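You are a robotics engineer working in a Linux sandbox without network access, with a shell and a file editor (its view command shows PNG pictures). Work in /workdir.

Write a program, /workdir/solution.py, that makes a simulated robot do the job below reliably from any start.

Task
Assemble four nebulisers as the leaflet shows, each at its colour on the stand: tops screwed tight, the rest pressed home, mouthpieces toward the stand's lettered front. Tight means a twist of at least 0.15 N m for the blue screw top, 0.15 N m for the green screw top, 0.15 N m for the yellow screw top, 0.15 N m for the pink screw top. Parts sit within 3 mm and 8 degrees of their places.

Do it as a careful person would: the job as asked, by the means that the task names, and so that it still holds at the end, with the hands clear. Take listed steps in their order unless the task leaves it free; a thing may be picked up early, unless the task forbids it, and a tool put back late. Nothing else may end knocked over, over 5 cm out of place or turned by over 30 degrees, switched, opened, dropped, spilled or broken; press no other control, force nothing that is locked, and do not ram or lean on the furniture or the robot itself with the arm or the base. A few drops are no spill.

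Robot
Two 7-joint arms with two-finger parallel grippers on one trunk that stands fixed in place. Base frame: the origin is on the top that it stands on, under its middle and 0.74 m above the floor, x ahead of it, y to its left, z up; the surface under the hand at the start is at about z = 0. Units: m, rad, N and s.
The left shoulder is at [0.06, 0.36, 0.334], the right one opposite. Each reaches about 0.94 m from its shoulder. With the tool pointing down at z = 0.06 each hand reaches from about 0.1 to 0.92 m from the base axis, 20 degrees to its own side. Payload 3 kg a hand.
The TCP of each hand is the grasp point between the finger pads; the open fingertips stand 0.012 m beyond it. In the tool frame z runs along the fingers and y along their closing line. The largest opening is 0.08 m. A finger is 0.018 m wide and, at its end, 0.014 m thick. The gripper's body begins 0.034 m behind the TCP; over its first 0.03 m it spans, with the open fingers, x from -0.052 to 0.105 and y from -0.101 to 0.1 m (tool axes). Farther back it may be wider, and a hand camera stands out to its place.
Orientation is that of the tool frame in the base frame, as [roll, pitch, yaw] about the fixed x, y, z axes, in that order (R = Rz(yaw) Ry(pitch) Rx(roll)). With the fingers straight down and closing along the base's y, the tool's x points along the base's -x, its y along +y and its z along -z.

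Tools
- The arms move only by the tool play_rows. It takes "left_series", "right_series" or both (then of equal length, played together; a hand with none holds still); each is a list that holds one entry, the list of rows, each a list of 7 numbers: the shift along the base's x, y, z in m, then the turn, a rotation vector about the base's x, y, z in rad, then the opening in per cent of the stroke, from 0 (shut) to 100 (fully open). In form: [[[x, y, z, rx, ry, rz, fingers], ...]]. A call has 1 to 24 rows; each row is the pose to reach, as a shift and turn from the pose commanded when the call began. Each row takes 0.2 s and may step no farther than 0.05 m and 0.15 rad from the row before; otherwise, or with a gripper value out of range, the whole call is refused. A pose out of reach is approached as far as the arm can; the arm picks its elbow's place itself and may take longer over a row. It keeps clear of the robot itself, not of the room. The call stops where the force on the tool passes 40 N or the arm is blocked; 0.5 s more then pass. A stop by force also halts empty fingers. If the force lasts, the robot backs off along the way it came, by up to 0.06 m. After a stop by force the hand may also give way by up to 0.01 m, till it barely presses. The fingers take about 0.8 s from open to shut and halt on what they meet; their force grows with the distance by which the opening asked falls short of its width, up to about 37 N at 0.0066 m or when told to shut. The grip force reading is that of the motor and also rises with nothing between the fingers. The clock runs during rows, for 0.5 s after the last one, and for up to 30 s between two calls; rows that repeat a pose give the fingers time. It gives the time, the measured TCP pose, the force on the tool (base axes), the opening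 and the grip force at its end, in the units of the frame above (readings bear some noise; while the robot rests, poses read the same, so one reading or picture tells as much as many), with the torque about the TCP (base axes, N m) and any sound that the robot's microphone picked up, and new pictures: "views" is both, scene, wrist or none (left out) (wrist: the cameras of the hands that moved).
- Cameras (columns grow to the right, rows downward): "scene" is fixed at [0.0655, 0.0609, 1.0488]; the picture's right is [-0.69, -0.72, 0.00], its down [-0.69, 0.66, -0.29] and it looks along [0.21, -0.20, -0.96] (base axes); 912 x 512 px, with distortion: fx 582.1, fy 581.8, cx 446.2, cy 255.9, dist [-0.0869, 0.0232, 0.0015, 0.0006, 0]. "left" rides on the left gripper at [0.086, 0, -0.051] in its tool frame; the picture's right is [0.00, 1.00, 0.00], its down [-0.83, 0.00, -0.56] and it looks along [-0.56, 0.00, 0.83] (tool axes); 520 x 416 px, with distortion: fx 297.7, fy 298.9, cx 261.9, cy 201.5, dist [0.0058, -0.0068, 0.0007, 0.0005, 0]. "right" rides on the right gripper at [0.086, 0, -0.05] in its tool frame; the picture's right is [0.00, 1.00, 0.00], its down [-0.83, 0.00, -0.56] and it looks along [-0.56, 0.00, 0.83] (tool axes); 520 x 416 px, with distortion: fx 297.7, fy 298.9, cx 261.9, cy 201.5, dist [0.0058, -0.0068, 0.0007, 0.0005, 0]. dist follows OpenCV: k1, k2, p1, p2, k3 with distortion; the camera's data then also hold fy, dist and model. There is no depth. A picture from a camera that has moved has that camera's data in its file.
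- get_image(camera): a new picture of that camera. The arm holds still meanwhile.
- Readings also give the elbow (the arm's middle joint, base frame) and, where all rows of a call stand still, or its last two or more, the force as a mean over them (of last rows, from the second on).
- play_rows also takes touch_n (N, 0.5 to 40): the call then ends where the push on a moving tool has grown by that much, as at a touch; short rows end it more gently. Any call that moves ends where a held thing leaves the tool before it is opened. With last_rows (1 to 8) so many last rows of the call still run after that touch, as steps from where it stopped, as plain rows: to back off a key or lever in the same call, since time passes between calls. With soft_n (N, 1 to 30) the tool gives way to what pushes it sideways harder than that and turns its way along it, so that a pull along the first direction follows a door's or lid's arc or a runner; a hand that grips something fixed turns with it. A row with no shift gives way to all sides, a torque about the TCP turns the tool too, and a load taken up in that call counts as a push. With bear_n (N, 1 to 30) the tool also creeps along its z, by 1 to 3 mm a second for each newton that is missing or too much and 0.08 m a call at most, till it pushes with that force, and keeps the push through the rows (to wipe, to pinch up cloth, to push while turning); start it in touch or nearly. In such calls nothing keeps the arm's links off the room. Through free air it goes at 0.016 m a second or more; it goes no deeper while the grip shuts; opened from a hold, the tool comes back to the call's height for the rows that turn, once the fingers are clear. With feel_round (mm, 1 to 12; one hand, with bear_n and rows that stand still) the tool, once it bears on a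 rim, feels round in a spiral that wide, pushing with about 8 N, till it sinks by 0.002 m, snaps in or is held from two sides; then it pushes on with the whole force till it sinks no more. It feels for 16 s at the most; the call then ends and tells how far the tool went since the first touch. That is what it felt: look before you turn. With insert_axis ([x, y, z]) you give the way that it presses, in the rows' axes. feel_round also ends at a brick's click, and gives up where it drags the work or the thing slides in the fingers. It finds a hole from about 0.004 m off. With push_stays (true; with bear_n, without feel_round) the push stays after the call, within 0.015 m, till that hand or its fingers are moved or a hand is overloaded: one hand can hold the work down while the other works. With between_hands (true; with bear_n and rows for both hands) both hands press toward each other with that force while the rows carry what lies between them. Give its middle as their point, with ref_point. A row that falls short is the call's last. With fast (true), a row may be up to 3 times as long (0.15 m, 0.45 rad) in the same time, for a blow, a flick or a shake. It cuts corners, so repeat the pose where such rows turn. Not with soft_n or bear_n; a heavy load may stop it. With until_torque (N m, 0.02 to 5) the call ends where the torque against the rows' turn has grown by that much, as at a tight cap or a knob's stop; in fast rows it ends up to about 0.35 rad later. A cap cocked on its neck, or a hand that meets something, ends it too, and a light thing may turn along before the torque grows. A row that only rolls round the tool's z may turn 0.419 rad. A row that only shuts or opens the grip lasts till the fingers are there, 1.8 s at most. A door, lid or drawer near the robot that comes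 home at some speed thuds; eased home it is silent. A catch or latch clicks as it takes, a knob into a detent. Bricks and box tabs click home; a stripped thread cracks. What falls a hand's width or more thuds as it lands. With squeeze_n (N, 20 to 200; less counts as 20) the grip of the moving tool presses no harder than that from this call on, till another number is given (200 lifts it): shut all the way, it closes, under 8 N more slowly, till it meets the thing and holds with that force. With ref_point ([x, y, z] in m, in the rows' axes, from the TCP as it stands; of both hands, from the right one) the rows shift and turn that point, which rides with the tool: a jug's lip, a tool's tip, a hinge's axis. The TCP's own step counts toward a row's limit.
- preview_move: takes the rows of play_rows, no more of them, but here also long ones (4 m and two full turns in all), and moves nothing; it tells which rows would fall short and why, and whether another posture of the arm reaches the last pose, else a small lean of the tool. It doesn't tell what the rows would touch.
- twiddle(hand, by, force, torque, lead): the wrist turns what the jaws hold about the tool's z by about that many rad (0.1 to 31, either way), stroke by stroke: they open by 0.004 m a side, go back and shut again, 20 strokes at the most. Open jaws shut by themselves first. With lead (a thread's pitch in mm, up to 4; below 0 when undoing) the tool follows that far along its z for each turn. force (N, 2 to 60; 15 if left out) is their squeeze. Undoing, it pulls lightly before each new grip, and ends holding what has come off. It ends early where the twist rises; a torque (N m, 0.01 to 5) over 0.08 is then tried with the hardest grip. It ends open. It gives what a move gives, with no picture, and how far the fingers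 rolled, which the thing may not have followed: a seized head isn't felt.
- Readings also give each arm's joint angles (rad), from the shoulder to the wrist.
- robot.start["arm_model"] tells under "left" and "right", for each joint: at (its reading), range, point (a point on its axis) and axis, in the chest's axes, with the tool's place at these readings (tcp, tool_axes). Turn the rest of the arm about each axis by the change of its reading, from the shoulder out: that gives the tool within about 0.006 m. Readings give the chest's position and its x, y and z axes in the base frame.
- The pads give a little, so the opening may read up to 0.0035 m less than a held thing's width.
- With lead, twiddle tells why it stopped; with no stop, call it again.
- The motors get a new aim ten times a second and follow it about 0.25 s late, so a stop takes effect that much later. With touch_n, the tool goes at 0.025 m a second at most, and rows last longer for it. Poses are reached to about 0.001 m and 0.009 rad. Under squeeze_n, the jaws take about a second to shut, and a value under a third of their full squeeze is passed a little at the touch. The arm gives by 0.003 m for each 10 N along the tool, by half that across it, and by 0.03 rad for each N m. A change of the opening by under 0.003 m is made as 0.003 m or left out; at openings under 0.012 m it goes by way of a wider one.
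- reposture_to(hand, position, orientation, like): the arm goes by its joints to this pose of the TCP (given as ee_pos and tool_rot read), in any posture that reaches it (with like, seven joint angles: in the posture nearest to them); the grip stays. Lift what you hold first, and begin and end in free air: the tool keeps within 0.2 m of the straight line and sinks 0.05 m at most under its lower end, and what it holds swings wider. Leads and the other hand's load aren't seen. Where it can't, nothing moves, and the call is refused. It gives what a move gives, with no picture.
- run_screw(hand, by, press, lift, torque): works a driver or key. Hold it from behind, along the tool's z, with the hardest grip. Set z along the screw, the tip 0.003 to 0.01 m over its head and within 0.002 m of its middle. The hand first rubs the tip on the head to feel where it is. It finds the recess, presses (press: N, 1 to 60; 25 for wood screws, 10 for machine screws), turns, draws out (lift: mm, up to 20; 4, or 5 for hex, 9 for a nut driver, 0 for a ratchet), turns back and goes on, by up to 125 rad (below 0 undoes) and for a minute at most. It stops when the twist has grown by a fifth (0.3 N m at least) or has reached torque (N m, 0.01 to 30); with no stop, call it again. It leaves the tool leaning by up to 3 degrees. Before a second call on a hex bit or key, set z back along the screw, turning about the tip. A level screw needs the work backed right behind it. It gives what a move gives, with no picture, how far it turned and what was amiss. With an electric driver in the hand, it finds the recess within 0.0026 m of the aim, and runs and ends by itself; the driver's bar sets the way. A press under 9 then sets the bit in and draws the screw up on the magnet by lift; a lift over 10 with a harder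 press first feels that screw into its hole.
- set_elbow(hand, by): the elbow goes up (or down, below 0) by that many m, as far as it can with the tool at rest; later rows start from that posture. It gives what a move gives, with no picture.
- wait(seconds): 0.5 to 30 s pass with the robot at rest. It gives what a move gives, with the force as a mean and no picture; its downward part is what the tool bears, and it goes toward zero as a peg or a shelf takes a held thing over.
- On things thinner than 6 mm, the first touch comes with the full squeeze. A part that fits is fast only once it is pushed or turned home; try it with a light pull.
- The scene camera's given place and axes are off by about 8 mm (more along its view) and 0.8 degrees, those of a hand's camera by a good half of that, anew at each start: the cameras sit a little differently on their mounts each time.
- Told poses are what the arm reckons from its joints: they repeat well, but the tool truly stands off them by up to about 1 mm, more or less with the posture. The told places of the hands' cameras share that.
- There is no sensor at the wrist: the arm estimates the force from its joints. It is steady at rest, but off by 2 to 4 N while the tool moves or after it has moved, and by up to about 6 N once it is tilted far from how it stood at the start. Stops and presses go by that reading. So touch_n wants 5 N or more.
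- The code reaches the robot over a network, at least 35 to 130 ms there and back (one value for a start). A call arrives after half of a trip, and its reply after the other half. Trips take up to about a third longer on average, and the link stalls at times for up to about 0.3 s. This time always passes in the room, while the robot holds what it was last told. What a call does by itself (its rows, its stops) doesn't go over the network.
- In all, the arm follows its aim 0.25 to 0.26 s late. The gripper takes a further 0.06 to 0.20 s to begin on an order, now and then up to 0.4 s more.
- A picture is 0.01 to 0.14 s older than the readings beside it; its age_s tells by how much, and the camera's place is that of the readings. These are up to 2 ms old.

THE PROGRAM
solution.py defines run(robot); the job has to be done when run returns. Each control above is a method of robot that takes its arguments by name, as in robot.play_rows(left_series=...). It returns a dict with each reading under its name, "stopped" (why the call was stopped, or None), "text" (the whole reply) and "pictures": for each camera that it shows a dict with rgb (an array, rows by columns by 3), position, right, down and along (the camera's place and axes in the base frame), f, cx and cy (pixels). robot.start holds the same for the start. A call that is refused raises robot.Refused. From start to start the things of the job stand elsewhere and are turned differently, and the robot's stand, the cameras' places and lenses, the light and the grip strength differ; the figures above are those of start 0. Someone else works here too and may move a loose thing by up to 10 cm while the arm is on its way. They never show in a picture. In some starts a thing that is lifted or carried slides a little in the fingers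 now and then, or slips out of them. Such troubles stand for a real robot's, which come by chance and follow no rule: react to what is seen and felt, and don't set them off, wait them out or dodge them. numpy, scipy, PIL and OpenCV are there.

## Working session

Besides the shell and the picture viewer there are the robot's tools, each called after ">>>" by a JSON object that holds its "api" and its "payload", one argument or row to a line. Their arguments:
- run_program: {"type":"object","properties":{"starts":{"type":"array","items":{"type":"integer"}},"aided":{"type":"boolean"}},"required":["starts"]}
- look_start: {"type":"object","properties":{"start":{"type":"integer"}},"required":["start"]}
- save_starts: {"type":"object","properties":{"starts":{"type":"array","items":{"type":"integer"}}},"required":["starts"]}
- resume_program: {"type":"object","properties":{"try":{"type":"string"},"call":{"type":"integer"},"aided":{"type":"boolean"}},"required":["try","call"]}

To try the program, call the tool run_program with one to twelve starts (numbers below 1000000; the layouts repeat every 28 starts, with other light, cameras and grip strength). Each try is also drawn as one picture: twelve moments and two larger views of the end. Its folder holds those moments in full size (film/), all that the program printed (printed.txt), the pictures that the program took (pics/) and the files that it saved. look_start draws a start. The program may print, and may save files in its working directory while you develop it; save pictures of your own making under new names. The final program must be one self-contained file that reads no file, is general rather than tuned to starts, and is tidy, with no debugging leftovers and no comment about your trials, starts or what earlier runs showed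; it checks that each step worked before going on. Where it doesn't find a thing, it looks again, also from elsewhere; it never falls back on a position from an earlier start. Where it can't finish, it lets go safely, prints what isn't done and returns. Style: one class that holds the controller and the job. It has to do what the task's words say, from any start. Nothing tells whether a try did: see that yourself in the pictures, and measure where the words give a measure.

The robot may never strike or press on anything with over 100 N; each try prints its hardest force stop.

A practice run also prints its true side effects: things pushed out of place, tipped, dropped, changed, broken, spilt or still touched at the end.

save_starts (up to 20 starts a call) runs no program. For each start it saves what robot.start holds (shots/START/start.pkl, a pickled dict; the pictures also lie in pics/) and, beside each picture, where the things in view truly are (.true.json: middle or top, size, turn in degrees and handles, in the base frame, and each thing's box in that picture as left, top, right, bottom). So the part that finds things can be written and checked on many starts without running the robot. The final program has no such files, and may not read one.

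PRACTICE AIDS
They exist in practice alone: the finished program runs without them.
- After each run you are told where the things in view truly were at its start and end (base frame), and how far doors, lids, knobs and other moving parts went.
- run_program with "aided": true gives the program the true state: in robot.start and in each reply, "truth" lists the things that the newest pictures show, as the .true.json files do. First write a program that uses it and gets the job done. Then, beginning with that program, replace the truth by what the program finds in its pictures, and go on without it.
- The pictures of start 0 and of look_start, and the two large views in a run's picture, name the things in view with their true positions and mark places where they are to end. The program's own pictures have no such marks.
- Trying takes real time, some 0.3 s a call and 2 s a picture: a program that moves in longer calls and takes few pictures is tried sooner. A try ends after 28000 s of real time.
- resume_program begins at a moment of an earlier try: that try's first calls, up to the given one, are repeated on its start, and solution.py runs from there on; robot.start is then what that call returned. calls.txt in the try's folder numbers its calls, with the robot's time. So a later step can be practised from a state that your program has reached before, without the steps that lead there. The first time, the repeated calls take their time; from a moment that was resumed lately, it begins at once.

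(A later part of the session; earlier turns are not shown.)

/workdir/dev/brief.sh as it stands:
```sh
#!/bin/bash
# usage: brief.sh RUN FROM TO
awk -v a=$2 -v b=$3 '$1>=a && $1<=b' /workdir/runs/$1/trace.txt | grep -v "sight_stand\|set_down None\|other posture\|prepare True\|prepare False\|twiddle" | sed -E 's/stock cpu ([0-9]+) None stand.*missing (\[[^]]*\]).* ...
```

>>> {"api": "run_program", "payload": {
  "starts": [28,29,31,33,35,37,40,41,42,44,47,50],
  "aided": true
}}

```text
start 28: the program ran to its end; ended at 2217 s after 1094 calls; force stops 0; side effects: none; picture: runs/040_start28/film.png
truly, at the start (base frame, m): nebuliser stand middle [0.236, -0.189, 0.017], turned 159.0 degrees; jet cone middle [0.28, -0.495, 0.023], turned -90.0 degrees; jet cone middle [0.268, 0.23, 0.023], turned -93.0 degrees; jet cone middle [0.355, -0.555, 0.023], turned -90.0 degrees; jet cone middle [0.335, 0.106, 0.023], turned -93.0 degrees; blue nebuliser cup middle [0.339, 0.166, 0.025], turned -93.0 degrees; blue screw top middle [0.414, 0.161, 0.024], turned -93.0 degrees; blue valve chamber middle [0.43, -0.375, 0.024], turned -90.0 degrees; blue mouthpiece middle [0.253, 0.111, 0.03], turned -93.0 degrees; green nebuliser cup middle [0.355, -0.435, 0.025], turned -90.0 degrees; green screw top middle [0.43, -0.495, 0.024], turned -90.0 degrees; green valve chamber middle [0.332, 0.046, 0.024], turned -93.0 degrees; green mouthpiece middle [0.273, -0.375, 0.03], turned -90.0 degrees; yellow nebuliser cup middle [0.41, 0.101, 0.025], turned -93.0 degrees; yellow screw top middle [0.264, 0.17, 0.024], turned -93.0 degrees; yellow valve chamber middle [0.355, -0.375, 0.024], turned -90.0 degrees
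truly, at the end (base frame, m): nebuliser stand middle [0.236, -0.189, 0.017], turned 160.0 degrees; jet cone middle [0.268, 0.23, 0.023], turned -93.0 degrees; jet cone middle [0.353, 0.103, 0.023], turned -94.0 degrees; blue nebuliser cup middle [0.342, -0.231, 0.043], turned -167.0 degrees; blue screw top middle [0.342, -0.231, 0.072], turned -141.0 degrees; blue valve chamber middle [0.342, -0.231, 0.097], turned -152.0 degrees; blue mouthpiece middle [0.283, -0.054, 0.013], turned 6.0 degrees; green nebuliser cup middle [0.355, -0.435, 0.025], turned -90.0 degrees; green screw top middle [0.43, -0.495, 0.024], turned -90.0 degrees; green valve chamber middle [0.332, 0.046, 0.024], turned -93.0 degrees; yellow nebuliser cup middle [0.41, 0.101, 0.025], turned -93.0 degrees; yellow screw top middle [0.264, 0.17, 0.024], turned -93.0 degrees; yellow valve chamber middle [0.355, -0.375, 0.024], turned -90.0 degrees; yellow infant mask middle [0.43, -0.555, 0.027], turned -90.0 degrees; pink valve chamber middle [0.257, 0.051, 0.024], turned -93.0 degrees; pink infant mask middle [0.418, 0.221, 0.027], turned -93.0 degrees
269 blue top: a part slipped out of the fingers
516 blue valve: a part slipped out of the fingers
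774 blue mouthpiece: a part slipped out of the fingers
933 blue mouthpiece: a part is not where it was
1074 blue mouthpiece: there is nowhere to put the part
1093 blue mouthpiece: a part is not where it was
1268 blue mouthpiece: a part is not where it was
1458 blue mouthpiece: a part is not where it was
1620 blue mouthpiece: the arm was stopped on its way
1817 blue mouthpiece: the part doesn't sit right
1954 blue mouthpiece: a part slipped out of the fingers
2120 blue mouthpiece: a part is not where it was

start 29: the program ran to its end; ended at 2276 s after 1190 calls; force stops 0; side effects: none; picture: runs/040_start29/film.png
truly, at the start (base frame, m): nebuliser stand middle [0.277, 0.06, 0.017], turned -88.0 degrees; jet cone middle [0.28, 0.455, 0.023], turned -90.0 degrees; jet cone middle [0.355, -0.355, 0.023], turned -90.0 degrees; jet cone middle [0.355, 0.335, 0.023], turned -90.0 degrees; blue nebuliser cup middle [0.355, 0.395, 0.025], turned -90.0 degrees; blue screw top middle [0.43, 0.395, 0.024], turned -90.0 degrees; blue valve chamber middle [0.43, -0.175, 0.024], turned -90.0 degrees; blue mouthpiece middle [0.273, 0.335, 0.03], turned -90.0 degrees; green nebuliser cup middle [0.355, -0.235, 0.025], turned -90.0 degrees; green screw top middle [0.43, -0.295, 0.024], turned -90.0 degrees; green valve chamber middle [0.355, 0.275, 0.024], turned -90.0 degrees; green mouthpiece middle [0.268, -0.174, 0.017], turned 43.0 degrees; yellow nebuliser cup middle [0.43, 0.335, 0.025], turned -90.0 degrees; yellow screw top middle [0.28, 0.395, 0.024], turned -90.0 degrees; yellow valve chamber middle [0.355, -0.175, 0.024], turned -90.0 degrees; yellow infant mask middle [0.43, -0.355, 0.027], turned -90.0 degrees
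truly, at the end (base frame, m): nebuliser stand middle [0.277, 0.06, 0.017], turned -88.0 degrees; jet cone middle [0.277, 0.098, 0.059], turned 115.0 degrees; jet cone middle [0.273, 0.174, 0.059], turned -87.0 degrees; jet cone middle [0.372, -0.328, 0.012], turned -176.0 degrees; jet cone middle [0.182, -0.127, 0.019], turned -70.0 degrees; blue nebuliser cup middle [0.274, 0.174, 0.043], turned -118.0 degrees; blue screw top middle [0.43, 0.395, 0.024], turned -90.0 degrees; blue valve chamber middle [0.43, -0.175, 0.024], turned -90.0 degrees; blue mouthpiece middle [0.273, 0.335, 0.03], turned -90.0 degrees; green nebuliser cup middle [0.277, 0.098, 0.043], turned -89.0 degrees; green screw top middle [0.43, -0.295, 0.024], turned -90.0 degrees; green valve chamber middle [0.355, 0.275, 0.024], turned -90.0 degrees; green mouthpiece middle [0.332, 0.558, 0.026], turned -8.0 degrees; yellow nebuliser cup middle [0.28, 0.022, 0.043], turned -35.0 degrees; yellow screw top middle [0.28, 0.395, 0.024], turned -90.0 degrees; yellow valve chamber middle [0.355, -0.175, 0.024], turned -90.0 degrees
378 green cup: a part slipped out of the fingers
613 yellow cup: a part slipped out of the fingers
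906 pink cup: a part slipped out of the fingers
1140 blue cone: a part slipped out of the fingers
1309 blue cone: a part is not where it was
1777 green cone: a part slipped out of the fingers
2051 yellow cone: a part slipped out of the fingers

start 31: the program ran to its end; ended at 2277 s after 1187 calls; force stops 0; side effects: none; picture: runs/040_start31/film.png
truly, at the start (base frame, m): nebuliser stand middle [0.283, -0.102, 0.017], turned 3.0 degrees; jet cone middle [0.26, 0.334, 0.023], turned -88.0 degrees; jet cone middle [0.355, -0.455, 0.023], turned -90.0 degrees; jet cone middle [0.338, 0.216, 0.023], turned -88.0 degrees; blue nebuliser cup middle [0.337, 0.276, 0.025], turned -88.0 degrees; blue screw top middle [0.412, 0.278, 0.024], turned -88.0 degrees; blue valve chamber middle [0.43, -0.275, 0.024], turned -90.0 degrees; blue mouthpiece middle [0.256, 0.214, 0.03], turned -88.0 degrees; green nebuliser cup middle [0.355, -0.335, 0.025], turned -90.0 degrees; green screw top middle [0.43, -0.395, 0.024], turned -90.0 degrees; green valve chamber middle [0.34, 0.156, 0.024], turned -88.0 degrees; green mouthpiece middle [0.273, -0.275, 0.03], turned -90.0 degrees; yellow nebuliser cup middle [0.413, 0.218, 0.025], turned -88.0 degrees; yellow screw top middle [0.262, 0.274, 0.024], turned -88.0 degrees; yellow valve chamber middle [0.355, -0.275, 0.024], turned -90.0 degrees; yellow infant mask middle [0.43, -0.455, 0.027], turned -90.0 degrees
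truly, at the end (base frame, m): nebuliser stand middle [0.283, -0.102, 0.017], turned 3.0 degrees; jet cone middle [0.172, 0.036, 0.019], turned 23.0 degrees; jet cone middle [0.253, 0.323, 0.012], turned -171.0 degrees; jet cone middle [0.245, -0.102, 0.059], turned -42.0 degrees; jet cone middle [0.17, -0.106, 0.059], turned -85.0 degrees; blue nebuliser cup middle [0.169, -0.106, 0.043], turned 83.0 degrees; blue screw top middle [0.412, 0.278, 0.024], turned -88.0 degrees; blue valve chamber middle [0.43, -0.275, 0.024], turned -90.0 degrees; blue mouthpiece middle [0.256, 0.214, 0.03], turned -88.0 degrees; green nebuliser cup middle [0.245, -0.102, 0.043], turned -42.0 degrees; green screw top middle [0.43, -0.395, 0.024], turned -90.0 degrees; green valve chamber middle [0.34, 0.156, 0.024], turned -88.0 degrees; green mouthpiece middle [0.273, -0.275, 0.03], turned -90.0 degrees; yellow nebuliser cup middle [0.321, -0.098, 0.043], turned -72.0 degrees; yellow screw top middle [0.262, 0.274, 0.024], turned -88.0 degrees; yellow valve chamber middle [0.355, -0.275, 0.024], turned -90.0 degrees
165 blue cup: a part slipped out of the fingers
467 yellow cup: a part slipped out of the fingers
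675 pink cup: a part slipped out of the fingers
881 blue cone: a part slipped out of the fingers
1210 green cone: a part slipped out of the fingers
1749 yellow cone: a part slipped out of the fingers
2163 yellow cone: a part is not where it was

start 33: the program ran to its end; ended at 2482 s after 1345 calls; force stops 1, the hardest at 44 N; side effects: none; picture: runs/040_start33/film.png
truly, at the start (base frame, m): nebuliser stand middle [0.275, -0.047, 0.017], turned -96.0 degrees; jet cone middle [0.224, -0.49, 0.019], turned -21.0 degrees; jet cone middle [0.26, 0.36, 0.023], turned -87.0 degrees; jet cone middle [0.355, -0.455, 0.023], turned -90.0 degrees; jet cone middle [0.341, 0.244, 0.023], turned -87.0 degrees; blue nebuliser cup middle [0.338, 0.303, 0.025], turned -87.0 degrees; blue screw top middle [0.413, 0.307, 0.024], turned -87.0 degrees; blue valve chamber middle [0.43, -0.275, 0.024], turned -90.0 degrees; blue mouthpiece middle [0.259, 0.239, 0.03], turned -87.0 degrees; green nebuliser cup middle [0.355, -0.335, 0.025], turned -90.0 degrees; green screw top middle [0.43, -0.395, 0.024], turned -90.0 degrees; green valve chamber middle [0.344, 0.184, 0.024], turned -87.0 degrees; green mouthpiece middle [0.273, -0.275, 0.03], turned -90.0 degrees; yellow nebuliser cup middle [0.416, 0.247, 0.025], turned -87.0 degrees; yellow screw top middle [0.263, 0.3, 0.024], turned -87.0 degrees; yellow valve chamber middle [0.355, -0.275, 0.024], turned -90.0 degrees
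truly, at the end (base frame, m): nebuliser stand middle [0.275, -0.048, 0.017], turned -96.0 degrees; jet cone middle [0.224, -0.49, 0.019], turned -21.0 degrees; jet cone middle [0.26, 0.36, 0.023], turned -87.0 degrees; blue nebuliser cup middle [0.338, 0.303, 0.025], turned -87.0 degrees; blue screw top middle [0.413, 0.307, 0.024], turned -87.0 degrees; blue valve chamber middle [0.43, -0.275, 0.024], turned -90.0 degrees; blue mouthpiece middle [0.259, 0.239, 0.03], turned -87.0 degrees; green nebuliser cup middle [0.28, -0.01, 0.043], turned -2.0 degrees; green screw top middle [0.28, -0.01, 0.072], turned -134.0 degrees; green valve chamber middle [0.28, -0.01, 0.097], turned -155.0 degrees; green mouthpiece middle [0.186, 0.077, 0.013], turned -35.0 degrees; yellow nebuliser cup middle [0.416, 0.247, 0.025], turned -87.0 degrees; yellow screw top middle [0.263, 0.3, 0.024], turned -87.0 degrees; yellow valve chamber middle [0.355, -0.275, 0.024], turned -90.0 degrees; yellow infant mask middle [0.43, -0.455, 0.027], turned -90.0 degrees; pink nebuliser cup middle [0.265, -0.161, 0.043], turned -86.0 degrees
160 pink cup: a part is not where it was
405 pink top: a part slipped out of the fingers
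757 pink valve: a part slipped out of the fingers
881 pink valve: a part is not where it was
1185 pink mask: a part slipped out of the fingers
1370 pink mask: a part slipped out of the fingers
1518 pink mask: a part is not where it was
1837 green top: a part slipped out of the fingers
2092 green valve: a part slipped out of the fingers
2390 green mouthpiece: a part slipped out of the fingers

start 35: the program ran to its end; ended at 2356 s after 1277 calls; force stops 0; side effects: none; picture: runs/040_start35/film.png
truly, at the start (base frame, m): nebuliser stand middle [0.275, -0.05, 0.017], turned -90.0 degrees; jet cone middle [0.114, -0.463, 0.019], turned -170.0 degrees; jet cone middle [0.355, -0.455, 0.023], turned -90.0 degrees; jet cone middle [0.342, 0.252, 0.023], turned -88.0 degrees; blue nebuliser cup middle [0.34, 0.312, 0.025], turned -88.0 degrees; blue screw top middle [0.415, 0.315, 0.024], turned -88.0 degrees; blue valve chamber middle [0.43, -0.275, 0.024], turned -90.0 degrees; green nebuliser cup middle [0.355, -0.335, 0.025], turned -90.0 degrees; green screw top middle [0.43, -0.395, 0.024], turned -90.0 degrees; green valve chamber middle [0.344, 0.192, 0.024], turned -88.0 degrees; green mouthpiece middle [0.273, -0.275, 0.03], turned -90.0 degrees; yellow nebuliser cup middle [0.417, 0.255, 0.025], turned -88.0 degrees; yellow valve chamber middle [0.355, -0.275, 0.024], turned -90.0 degrees; yellow infant mask middle [0.43, -0.455, 0.027], turned -90.0 degrees; pink nebuliser cup middle [0.194, -0.393, 0.021], turned 123.0 degrees; pink screw top middle [0.28, -0.335, 0.024], turned -90.0 degrees
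truly, at the end (base frame, m): nebuliser stand middle [0.275, -0.05, 0.017], turned -90.0 degrees; jet cone middle [0.276, -0.012, 0.059], turned -110.0 degrees; jet cone middle [0.277, 0.064, 0.059], turned -153.0 degrees; jet cone middle [0.401, -0.139, 0.019], turned -115.0 degrees; blue nebuliser cup middle [0.277, 0.064, 0.043], turned -32.0 degrees; blue screw top middle [0.415, 0.315, 0.024], turned -88.0 degrees; blue valve chamber middle [0.43, -0.275, 0.024], turned -90.0 degrees; blue mouthpiece middle [0.259, 0.249, 0.03], turned -88.0 degrees; green nebuliser cup middle [0.277, -0.012, 0.043], turned 102.0 degrees; green screw top middle [0.43, -0.395, 0.024], turned -90.0 degrees; green valve chamber middle [0.344, 0.192, 0.024], turned -88.0 degrees; green mouthpiece middle [0.396, 0.035, 0.026], turned -90.0 degrees; yellow nebuliser cup middle [0.277, -0.088, 0.043], turned 157.0 degrees; yellow screw top middle [0.252, 0.311, 0.024], turned -102.0 degrees; yellow valve chamber middle [0.356, -0.273, 0.024], turned -90.0 degrees; yellow infant mask middle [0.43, -0.455, 0.027], turned -90.0 degrees
201 blue cup: a part slipped out of the fingers
454 green cup: a part slipped out of the fingers
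689 yellow cup: a part slipped out of the fingers
873 yellow cup: a part slipped out of the fingers
961 yellow cup: a part slipped out of the fingers
1186 blue cone: a part slipped out of the fingers
1520 green cone: a part slipped out of the fingers
1882 yellow cone: a part slipped out of the fingers
2128 pink cone: a part slipped out of the fingers
2311 pink cone: a part is not where it was

start 37: the program ran to its end; ended at 2466 s after 1316 calls; force stops 0; side effects: none; picture: runs/040_start37/film.png
truly, at the start (base frame, m): nebuliser stand middle [0.284, 0.038, 0.017], turned 172.0 degrees; jet cone middle [0.249, -0.311, 0.023], turned -40.0 degrees; jet cone middle [0.25, 0.415, 0.023], turned -83.0 degrees; jet cone middle [0.355, -0.355, 0.023], turned -90.0 degrees; jet cone middle [0.339, 0.305, 0.023], turned -83.0 degrees; blue nebuliser cup middle [0.332, 0.365, 0.025], turned -83.0 degrees; blue screw top middle [0.407, 0.374, 0.024], turned -83.0 degrees; blue valve chamber middle [0.43, -0.175, 0.024], turned -90.0 degrees; blue mouthpiece middle [0.258, 0.295, 0.03], turned -83.0 degrees; green nebuliser cup middle [0.355, -0.235, 0.025], turned -90.0 degrees; green screw top middle [0.43, -0.295, 0.024], turned -90.0 degrees; green valve chamber middle [0.347, 0.246, 0.024], turned -83.0 degrees; green mouthpiece middle [0.273, -0.175, 0.03], turned -90.0 degrees; yellow nebuliser cup middle [0.414, 0.314, 0.025], turned -83.0 degrees; yellow screw top middle [0.258, 0.356, 0.024], turned -83.0 degrees; yellow valve chamber middle [0.355, -0.175, 0.024], turned -90.0 degrees
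truly, at the end (base frame, m): nebuliser stand middle [0.284, 0.038, 0.017], turned 172.0 degrees; jet cone middle [0.397, 0.019, 0.059], turned -93.0 degrees; jet cone middle [0.321, 0.03, 0.059], turned -152.0 degrees; jet cone middle [0.224, 0.554, 0.009], turned 125.0 degrees; jet cone middle [0.246, 0.041, 0.059], turned 46.0 degrees; blue nebuliser cup middle [0.396, 0.019, 0.043], turned 143.0 degrees; blue screw top middle [0.407, 0.374, 0.024], turned -83.0 degrees; blue valve chamber middle [0.43, -0.175, 0.024], turned -90.0 degrees; blue mouthpiece middle [0.258, 0.295, 0.03], turned -83.0 degrees; green nebuliser cup middle [0.321, 0.03, 0.043], turned 82.0 degrees; green screw top middle [0.43, -0.295, 0.024], turned -90.0 degrees; green valve chamber middle [0.347, 0.246, 0.024], turned -83.0 degrees; green mouthpiece middle [0.272, -0.175, 0.03], turned -90.0 degrees; yellow nebuliser cup middle [0.246, 0.041, 0.043], turned 39.0 degrees; yellow screw top middle [0.258, 0.356, 0.024], turned -83.0 degrees; yellow valve chamber middle [0.355, -0.175, 0.024], turned -90.0 degrees
167 blue cup: a part slipped out of the fingers
375 yellow cup: a part slipped out of the fingers
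843 pink cup: a part slipped out of the fingers
1112 blue cone: a part slipped out of the fingers
1389 green cone: a part slipped out of the fingers
1737 yellow cone: a part slipped out of the fingers
2002 pink cone: a part slipped out of the fingers
2311 pink cone: a part is not where it was

start 40: the program ran to its end; ended at 2647 s after 1406 calls; force stops 0; side effects: none; picture: runs/040_start40/film.png
truly, at the start (base frame, m): nebuliser stand middle [0.264, -0.018, 0.017], turned -178.0 degrees; jet cone middle [0.223, -0.341, 0.019], turned 157.0 degrees; jet cone middle [0.27, 0.452, 0.023], turned -96.0 degrees; jet cone middle [0.355, -0.355, 0.023], turned -90.0 degrees; jet cone middle [0.333, 0.326, 0.023], turned -96.0 degrees; blue nebuliser cup middle [0.339, 0.386, 0.025], turned -96.0 degrees; blue screw top middle [0.413, 0.378, 0.024], turned -96.0 degrees; blue valve chamber middle [0.43, -0.175, 0.024], turned -90.0 degrees; blue mouthpiece middle [0.251, 0.334, 0.03], turned -96.0 degrees; green nebuliser cup middle [0.355, -0.235, 0.025], turned -90.0 degrees; green screw top middle [0.43, -0.295, 0.024], turned -90.0 degrees; green valve chamber middle [0.327, 0.266, 0.024], turned -96.0 degrees; green mouthpiece middle [0.273, -0.175, 0.03], turned -90.0 degrees; yellow nebuliser cup middle [0.407, 0.319, 0.025], turned -96.0 degrees; yellow screw top middle [0.264, 0.393, 0.024], turned -96.0 degrees; yellow valve chamber middle [0.355, -0.175, 0.024], turned -90.0 degrees
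truly, at the end (base frame, m): nebuliser stand middle [0.263, -0.016, 0.017], turned -178.0 degrees; jet cone middle [0.225, -0.019, 0.059], turned 127.0 degrees; blue nebuliser cup middle [0.377, -0.015, 0.043], turned 121.0 degrees; blue screw top middle [0.377, -0.015, 0.072], turned 45.0 degrees; blue valve chamber middle [0.43, -0.175, 0.024], turned -90.0 degrees; green screw top middle [0.301, -0.017, 0.072], turned 68.0 degrees; green valve chamber middle [0.327, 0.266, 0.024], turned -96.0 degrees; green mouthpiece middle [0.273, -0.175, 0.03], turned -90.0 degrees; yellow nebuliser cup middle [0.225, -0.019, 0.043], turned -165.0 degrees; yellow screw top middle [0.225, -0.019, 0.072], turned 96.0 degrees; yellow valve chamber middle [0.355, -0.175, 0.024], turned -90.0 degrees; yellow infant mask middle [0.43, -0.355, 0.027], turned -90.0 degrees; pink nebuliser cup middle [0.149, -0.021, 0.043], turned 131.0 degrees; pink screw top middle [0.149, -0.021, 0.072], turned -64.0 degrees; pink valve chamber middle [0.252, 0.273, 0.024], turned -96.0 degrees; pink infant mask middle [0.419, 0.438, 0.027], turned -96.0 degrees
158 blue cup: a part is not where it was
260 blue cup: a part slipped out of the fingers
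491 green cup: a part slipped out of the fingers
619 yellow cup: a part slipped out of the fingers
719 yellow cup: a part slipped out of the fingers
1063 blue cone: a part slipped out of the fingers
1204 green cone: a part slipped out of the fingers
1505 yellow cone: a part slipped out of the fingers
1869 pink cone: a part slipped out of the fingers

start 41: the program ran to its end; ended at 2211 s after 1146 calls; force stops 0; side effects: none; picture: runs/040_start41/film.png
truly, at the start (base frame, m): nebuliser stand middle [0.287, -0.043, 0.017], turned -90.0 degrees; jet cone middle [0.173, -0.467, 0.019], turned -156.0 degrees; jet cone middle [0.249, 0.365, 0.023], turned -84.0 degrees; jet cone middle [0.355, -0.455, 0.023], turned -90.0 degrees; jet cone middle [0.337, 0.255, 0.023], turned -84.0 degrees; blue nebuliser cup middle [0.331, 0.314, 0.025], turned -84.0 degrees; blue screw top middle [0.405, 0.323, 0.024], turned -84.0 degrees; blue valve chamber middle [0.43, -0.275, 0.024], turned -90.0 degrees; blue mouthpiece middle [0.255, 0.245, 0.03], turned -84.0 degrees; green nebuliser cup middle [0.355, -0.335, 0.025], turned -90.0 degrees; green screw top middle [0.43, -0.395, 0.024], turned -90.0 degrees; green valve chamber middle [0.344, 0.195, 0.024], turned -84.0 degrees; green mouthpiece middle [0.265, -0.268, 0.017], turned -52.0 degrees; yellow nebuliser cup middle [0.412, 0.263, 0.025], turned -84.0 degrees; yellow screw top middle [0.256, 0.306, 0.024], turned -84.0 degrees; yellow valve chamber middle [0.355, -0.275, 0.024], turned -90.0 degrees
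truly, at the end (base frame, m): nebuliser stand middle [0.287, -0.043, 0.017], turned -90.0 degrees; jet cone middle [0.289, 0.071, 0.059], turned 6.0 degrees; jet cone middle [0.289, -0.005, 0.059], turned 0.0 degrees; jet cone middle [0.404, 0.111, 0.019], turned 114.0 degrees; blue nebuliser cup middle [0.289, 0.071, 0.043], turned 31.0 degrees; blue screw top middle [0.404, 0.324, 0.024], turned -84.0 degrees; blue valve chamber middle [0.43, -0.275, 0.024], turned -90.0 degrees; blue mouthpiece middle [0.255, 0.245, 0.03], turned -84.0 degrees; green nebuliser cup middle [0.289, -0.005, 0.043], turned -61.0 degrees; green screw top middle [0.43, -0.395, 0.024], turned -90.0 degrees; green valve chamber middle [0.344, 0.195, 0.024], turned -84.0 degrees; green mouthpiece middle [0.157, -0.039, 0.026], turned -61.0 degrees; yellow nebuliser cup middle [0.289, -0.081, 0.043], turned 69.0 degrees; yellow screw top middle [0.256, 0.306, 0.024], turned -84.0 degrees; yellow valve chamber middle [0.355, -0.275, 0.024], turned -90.0 degrees; yellow infant mask middle [0.43, -0.455, 0.027], turned -90.0 degrees
210 blue cup: a part is not where it was
489 blue cup: a part slipped out of the fingers
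734 green cup: a part slipped out of the fingers
975 yellow cup: a part slipped out of the fingers
1330 blue cone: a part slipped out of the fingers
1736 green cone: a part slipped out of the fingers
1994 yellow cone: a part slipped out of the fingers

start 42: the program ran to its end; ended at 2341 s after 1207 calls; force stops 0; side effects: none; picture: runs/040_start42/film.png
truly, at the start (base frame, m): nebuliser stand middle [0.285, -0.052, 0.017], turned -102.0 degrees; jet cone middle [0.206, -0.428, 0.019], turned 32.0 degrees; jet cone middle [0.253, 0.363, 0.023], turned -87.0 degrees; jet cone middle [0.355, -0.455, 0.023], turned -90.0 degrees; jet cone middle [0.335, 0.248, 0.023], turned -87.0 degrees; blue nebuliser cup middle [0.331, 0.308, 0.025], turned -87.0 degrees; blue screw top middle [0.406, 0.312, 0.024], turned -87.0 degrees; blue valve chamber middle [0.43, -0.275, 0.024], turned -90.0 degrees; blue mouthpiece middle [0.253, 0.243, 0.03], turned -87.0 degrees; green nebuliser cup middle [0.355, -0.335, 0.025], turned -90.0 degrees; green screw top middle [0.43, -0.395, 0.024], turned -90.0 degrees; green valve chamber middle [0.338, 0.188, 0.024], turned -87.0 degrees; green mouthpiece middle [0.273, -0.275, 0.03], turned -90.0 degrees; yellow nebuliser cup middle [0.41, 0.252, 0.025], turned -87.0 degrees; yellow screw top middle [0.256, 0.303, 0.024], turned -87.0 degrees; yellow valve chamber middle [0.355, -0.275, 0.024], turned -90.0 degrees
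truly, at the end (base frame, m): nebuliser stand middle [0.284, -0.051, 0.017], turned -102.0 degrees; jet cone middle [0.278, -0.089, 0.059], turned -40.0 degrees; jet cone middle [0.287, 0.39, 0.024], turned -16.0 degrees; jet cone middle [0.355, -0.455, 0.023], turned -90.0 degrees; blue screw top middle [0.309, 0.06, 0.072], turned -156.0 degrees; blue valve chamber middle [0.309, 0.06, 0.097], turned -166.0 degrees; blue mouthpiece middle [0.302, 0.062, 0.13], turned -101.0 degrees; green nebuliser cup middle [0.355, -0.335, 0.025], turned -90.0 degrees; green screw top middle [0.43, -0.395, 0.024], turned -90.0 degrees; green valve chamber middle [0.34, 0.185, 0.024], turned -87.0 degrees; green mouthpiece middle [0.48, 0.492, 0.026], turned 90.0 degrees; yellow nebuliser cup middle [0.278, -0.089, 0.043], turned -145.0 degrees; yellow screw top middle [0.287, 0.371, 0.022], turned -52.0 degrees; yellow valve chamber middle [0.355, -0.275, 0.024], turned -90.0 degrees; yellow infant mask middle [0.43, -0.455, 0.027], turned -90.0 degrees; pink nebuliser cup middle [0.273, -0.416, 0.025], turned 139.0 degrees
320 blue top: a part slipped out of the fingers
676 blue valve: a part slipped out of the fingers
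832 blue mouthpiece: a part slipped out of the fingers
991 blue mouthpiece: a part is not where it was
1189 blue mouthpiece: a part is not where it was
1357 blue mouthpiece: a part is not where it was
1608 blue mouthpiece: a part slipped out of the fingers
1971 yellow top: a part slipped out of the fingers

start 44: the program ran to its end; ended at 1718 s after 704 calls; force stops 0; side effects: none; picture: runs/040_start44/film.png
truly, at the start (base frame, m): nebuliser stand middle [0.234, 0.066, 0.017], turned 18.0 degrees; jet cone middle [0.255, -0.358, 0.023], turned 100.0 degrees; jet cone middle [0.264, 0.415, 0.023], turned -91.0 degrees; jet cone middle [0.345, -0.416, 0.023], turned -91.0 degrees; jet cone middle [0.337, 0.294, 0.023], turned -91.0 degrees; blue nebuliser cup middle [0.338, 0.354, 0.025], turned -91.0 degrees; blue screw top middle [0.413, 0.353, 0.024], turned -91.0 degrees; blue valve chamber middle [0.423, -0.237, 0.024], turned -91.0 degrees; blue mouthpiece middle [0.254, 0.295, 0.03], turned -91.0 degrees; green nebuliser cup middle [0.347, -0.296, 0.025], turned -91.0 degrees; green screw top middle [0.421, -0.357, 0.024], turned -91.0 degrees; green valve chamber middle [0.336, 0.234, 0.024], turned -91.0 degrees; green mouthpiece middle [0.266, -0.235, 0.03], turned -91.0 degrees; yellow nebuliser cup middle [0.412, 0.293, 0.025], turned -91.0 degrees; yellow screw top middle [0.263, 0.355, 0.024], turned -91.0 degrees; yellow valve chamber middle [0.348, -0.236, 0.024], turned -91.0 degrees
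truly, at the end (base frame, m): nebuliser stand middle [0.234, 0.066, 0.017], turned 18.0 degrees; jet cone middle [0.255, -0.358, 0.023], turned 100.0 degrees; jet cone middle [0.264, 0.415, 0.023], turned -91.0 degrees; jet cone middle [0.345, -0.416, 0.023], turned -91.0 degrees; jet cone middle [0.337, 0.294, 0.023], turned -91.0 degrees; blue nebuliser cup middle [0.262, 0.316, 0.022], turned -94.0 degrees; blue screw top middle [0.413, 0.353, 0.024], turned -91.0 degrees; blue valve chamber middle [0.423, -0.237, 0.024], turned -91.0 degrees; blue mouthpiece middle [0.25, 0.285, 0.03], turned -107.0 degrees; green nebuliser cup middle [0.347, -0.296, 0.025], turned -91.0 degrees; green screw top middle [0.421, -0.357, 0.024], turned -91.0 degrees; green valve chamber middle [0.336, 0.234, 0.024], turned -91.0 degrees; green mouthpiece middle [0.266, -0.235, 0.03], turned -91.0 degrees; yellow nebuliser cup middle [0.412, 0.293, 0.025], turned -91.0 degrees; yellow screw top middle [0.258, 0.357, 0.024], turned -94.0 degrees; yellow valve chamber middle [0.348, -0.236, 0.024], turned -91.0 degrees
174 blue cup: a part slipped out of the fingers
539 blue cup: the part is not to be seen
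934 blue cup: the part is not to be seen
1325 blue cup: the part is not to be seen

start 47: the program ran to its end; ended at 2518 s after 1320 calls; force stops 0; side effects: none; picture: runs/040_start47/film.png
truly, at the start (base frame, m): nebuliser stand middle [0.279, 0.062, 0.017], turned -89.0 degrees; jet cone middle [0.261, -0.374, 0.023], turned -152.0 degrees; jet cone middle [0.28, 0.455, 0.023], turned -90.0 degrees; jet cone middle [0.355, -0.355, 0.023], turned -90.0 degrees; jet cone middle [0.355, 0.335, 0.023], turned -90.0 degrees; blue nebuliser cup middle [0.355, 0.395, 0.025], turned -90.0 degrees; blue screw top middle [0.43, 0.395, 0.024], turned -90.0 degrees; blue valve chamber middle [0.43, -0.175, 0.024], turned -90.0 degrees; blue mouthpiece middle [0.273, 0.335, 0.03], turned -90.0 degrees; green nebuliser cup middle [0.355, -0.235, 0.025], turned -90.0 degrees; green screw top middle [0.43, -0.295, 0.024], turned -90.0 degrees; green valve chamber middle [0.355, 0.275, 0.024], turned -90.0 degrees; green mouthpiece middle [0.273, -0.175, 0.03], turned -90.0 degrees; yellow nebuliser cup middle [0.43, 0.335, 0.025], turned -90.0 degrees; yellow screw top middle [0.28, 0.395, 0.024], turned -90.0 degrees; yellow valve chamber middle [0.355, -0.175, 0.024], turned -90.0 degrees
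truly, at the end (base frame, m): nebuliser stand middle [0.278, 0.062, 0.017], turned -89.0 degrees; jet cone middle [0.261, -0.374, 0.023], turned -152.0 degrees; jet cone middle [0.28, 0.455, 0.023], turned -90.0 degrees; blue nebuliser cup middle [0.402, 0.155, 0.021], turned -165.0 degrees; blue screw top middle [0.43, 0.395, 0.024], turned -90.0 degrees; blue valve chamber middle [0.43, -0.175, 0.024], turned -90.0 degrees; blue mouthpiece middle [0.273, 0.335, 0.03], turned -90.0 degrees; green nebuliser cup middle [0.279, 0.1, 0.043], turned -57.0 degrees; green screw top middle [0.279, 0.1, 0.072], turned -159.0 degrees; green valve chamber middle [0.279, 0.1, 0.097], turned -133.0 degrees; green mouthpiece middle [0.077, 0.035, 0.013], turned 2.0 degrees; yellow nebuliser cup middle [0.43, 0.335, 0.025], turned -90.0 degrees; yellow screw top middle [0.28, 0.395, 0.024], turned -90.0 degrees; yellow valve chamber middle [0.355, -0.175, 0.024], turned -90.0 degrees; yellow infant mask middle [0.43, -0.355, 0.027], turned -90.0 degrees; pink nebuliser cup middle [0.283, -0.052, 0.043], turned -169.0 degrees
310 pink top: a part slipped out of the fingers
400 pink top: a part is not where it was
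625 pink valve: a part slipped out of the fingers
775 pink mask: a part slipped out of the fingers
973 pink mask: a part slipped out of the fingers
1361 green top: a part slipped out of the fingers
1600 green valve: a part slipped out of the fingers
1744 green mouthpiece: a part slipped out of the fingers
1932 green mouthpiece: the part is out of reach
2045 green mouthpiece: the part is out of reach
2161 green mouthpiece: the part is out of reach
2279 green mouthpiece: the part is out of reach
2395 green mouthpiece: the part is out of reach

start 50: the program ran to its end; ended at 2194 s after 1088 calls; force stops 0; side effects: none; picture: runs/040_start50/film.png
truly, at the start (base frame, m): nebuliser stand middle [0.289, 0.068, 0.017], turned 29.0 degrees; jet cone middle [0.294, -0.335, 0.023], turned -153.0 degrees; jet cone middle [0.274, 0.457, 0.023], turned -94.0 degrees; jet cone middle [0.355, -0.355, 0.023], turned -90.0 degrees; jet cone middle [0.341, 0.332, 0.023], turned -94.0 degrees; blue nebuliser cup middle [0.345, 0.392, 0.025], turned -94.0 degrees; blue screw top middle [0.42, 0.387, 0.024], turned -94.0 degrees; blue valve chamber middle [0.43, -0.175, 0.024], turned -90.0 degrees; blue mouthpiece middle [0.259, 0.337, 0.03], turned -94.0 degrees; green nebuliser cup middle [0.355, -0.235, 0.025], turned -90.0 degrees; green screw top middle [0.43, -0.295, 0.024], turned -90.0 degrees; green valve chamber middle [0.338, 0.272, 0.024], turned -94.0 degrees; green mouthpiece middle [0.293, -0.159, 0.017], turned -56.0 degrees; yellow nebuliser cup middle [0.416, 0.327, 0.025], turned -94.0 degrees; yellow screw top middle [0.271, 0.397, 0.024], turned -94.0 degrees; yellow valve chamber middle [0.355, -0.175, 0.024], turned -90.0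 degrees
truly, at the end (base frame, m): nebuliser stand middle [0.288, 0.069, 0.017], turned 29.0 degrees; jet cone middle [0.294, -0.335, 0.023], turned -153.0 degrees; jet cone middle [0.355, -0.355, 0.023], turned -90.0 degrees; blue nebuliser cup middle [0.187, 0.017, 0.043], turned 99.0 degrees; blue screw top middle [0.187, 0.017, 0.072], turned -92.0 degrees; blue valve chamber middle [0.187, 0.017, 0.097], turned -63.0 degrees; blue mouthpiece middle [0.18, 0.016, 0.134], turned -93.0 degrees; green nebuliser cup middle [0.355, -0.235, 0.025], turned -90.0 degrees; green screw top middle [0.43, -0.295, 0.024], turned -90.0 degrees; green valve chamber middle [0.338, 0.272, 0.024], turned -94.0 degrees; green mouthpiece middle [0.381, -0.036, 0.026], turned 60.0 degrees; yellow screw top middle [0.271, 0.397, 0.024], turned -94.0 degrees; yellow valve chamber middle [0.39, -0.217, 0.024], turned -89.0 degrees; yellow infant mask middle [0.43, -0.355, 0.027], turned -90.0 degrees; pink nebuliser cup middle [0.194, -0.342, 0.021], turned -152.0 degrees; pink screw top middle [0.28, -0.235, 0.024], turned -90.0 degrees
342 blue top: a part slipped out of the fingers
473 blue top: a part is not where it was
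820 blue valve: a part slipped out of the fingers
1148 blue mouthpiece: a part slipped out of the fingers
1382 blue mouthpiece: a part is not where it was
1620 blue mouthpiece: a part slipped out of the fingers
1789 blue mouthpiece: the arm was stopped on its way
1969 blue mouthpiece: the part is not to be seen
```

```bash
cd /workdir; dev/brief.sh 040_start44 80 330 260 | grep -v "in_hand\|touch" | head -40; echo; echo ==== 50; grep -n "1620\.\|1789\." runs/040_start50/trace.txt | head -3 | cut -c1-80; dev/brief.sh 040_start50 800 1090 230 | head -70
```

```text
 82 115.8 stock cpu 35 missing []
 82 115.8 == cup blue
 82 115.8 best_way way blue cup(0) left lean 0.20 cost 2.7+1.1 take [337.5 352.7 33. ] put [126.9 32.7 51.7] lean 0.20 tilt 0 seat 
 93 161.2 refit off 1.9 blue cup [338.8 354. 2.7] tilt 0.0 yaw -0.0 sc 0.96/120 truth-est [-0.8 0. 2.1] z [0.004, 0.045] yaw -91.0 tilt 0
 95 162.5 refit off 0.2 blue cup [338.8 354. 2.9] tilt 0.0 yaw -0.0 sc 0.96/115 truth-est [-0.8 -0. 1.9] z [0.004, 0.045] yaw -91.0 tilt 0
 97 166.9 grip True blue cup [-5.8 0. 29.3] tilt 168.5 yaw -149.2 sc 0.97/263 w 0.0359
 99 170.8 DROP blue cup [309.7 321.8 80.7] tilt 32.4 yaw -4.6 sc 0.97/263
 102 174.8 !! blue cup: a part slipped out of the fingers
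 138 217.6 doubts [[263, 315, 21]] ['blue cup [282.8 314.3 21.9] tilt 91.4 yaw -76.3 sc 0.65/278']
 153 277.9 doubts [[262, 316, 21]] ['blue cup [282.4 314.3 21. ] tilt 90.4 yaw 83.8 sc 0.63/444']
 187 349.2 doubts [[262, 316, 21]] ['blue cup [281.7 313.9 21.4] tilt 91.1 yaw 78.8 sc 0.66/468']
 202 409.8 doubts [[263, 314, 29]] []
 238 479.8 doubts [[263, 314, 29]] []
 253 539.2 doubts [[263, 314, 29]] []
 253 539.2 stock cpu 275 missing [('cup', 'blue'), ('mouthpiece', 'blue')]
 253 539.2 == cup blue
 253 539.2 !! blue cup: the part is not to be seen
 289 611.5 doubts [[262, 315, 21]] ['blue cup [282.5 314.4 21. ] tilt 90.0 yaw 87.4 sc 0.65/277']
 303 671.2 doubts [[262, 316, 21]] ['blue cup [282.2 314.3 20.8] tilt 90.2 yaw 84.9 sc 0.62/445']

==== 50
204: 791 1620.5 !! blue mouthpiece: a part slipped out of the fingers
222: 872 1789.1    > play_rows l [] [206.5  22.6 124.2] F [-0.2, -5.1, -0.5] w 0
223: 872 1789.1 !! blue mouthpiece: the arm was stopped on its way
 828 1664.0 doubts [[98, -79, 23]] ['blue mouthpiece [116.6 -97. 15.4] tilt 73.0 yaw 148.6 sc 0.62/253']
 838 1707.6 doubts [[95, -82, 18]] ['blue mouthpiece [117.1 -97.1 15.2] tilt 69.6 yaw -126.7 sc 0.96/415']
 838 1707.6 stock cpu 58 missing []
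 838 1707.6 == mouthpiece blue
 838 1707.6 best_way way blue mouthpiece(69) left lean 0.60 cost 0.9+1.2 take [104.7 -90.4 33.4] put [198.6 21. 123.5] lean 1.82 tilt 0 seat cpu 12
 851 1758.9 refit off 4.5 blue mouthpiece [117.4 -97.3 10.7] tilt 69.0 yaw -127.2 sc 0.94/136 truth-est [-0.5 0.1 0.5] z [-0.017, 0.045] yaw -126.0 tilt 71
 853 1760.2 refit off 0.3 blue mouthpiece [117.3 -97.4 10.6] tilt 68.6 yaw -127.4 sc 0.94/174 truth-est [-0.4 0.2 0.3] z [-0.017, 0.045] yaw -126.0 tilt 71
 855 1764.0 grip True blue mouthpiece [-21.5 0. 8.2] tilt 76.9 yaw -95.5 sc 0.96/415 w 0.0244
 860 1770.6 in_hand px 2.8 sc 0.74/121 mid [ 2. 2.9 20.7] -> [ 2.9 3. 20.8] tilt 0.2 -> 1.3 truth (array([ 3.2, 3.3, 20.5]), 4)
 862 1771.9 in_hand px 6.3 sc 0.67/118 mid [ 2. 2.9 20.7] -> [ 2.1 3.2 22.6] tilt 0.4 -> 0.2 truth (array([ 2.8, 3.1, 20.5]), 3)
 867 1778.0 > play_rows l ['touch_n'] [201.1 20.6 135.1] F [0.4, -3.2, -0.3] w 0.0244 q7 0.31 touch
 868 1784.3 > play_rows l ['bear_n', 'feel_round'] [198.9 20.4 126.2] F [-0.2, -4.1, 1.9] w 0.0244 q7 0.30 it sank and bears again
 869 1785.4 > play_rows l ['touch_n'] [198.9 20.4 126. ] F [-0.4, -4.0, 1.4] w 0.0244 q7 0.30 touch
 869 1785.4 insert True proud 4.5
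 872 1789.1 > play_rows l [] [206.5 22.6 124.2] F [-0.2, -5.1, -0.5] w 0.0404 q7 0.31 the arm was blocked
 872 1789.1 !! blue mouthpiece: the arm was stopped on its way
 978 1969.0 stock cpu 104 missing [('mouthpiece', 'blue')]
 978 1969.0 == mouthpiece blue
 978 1969.0 !! blue mouthpiece: the part is not to be seen
1088 2193.6 stock cpu 118 missing [('mouthpiece', 'blue')]
```

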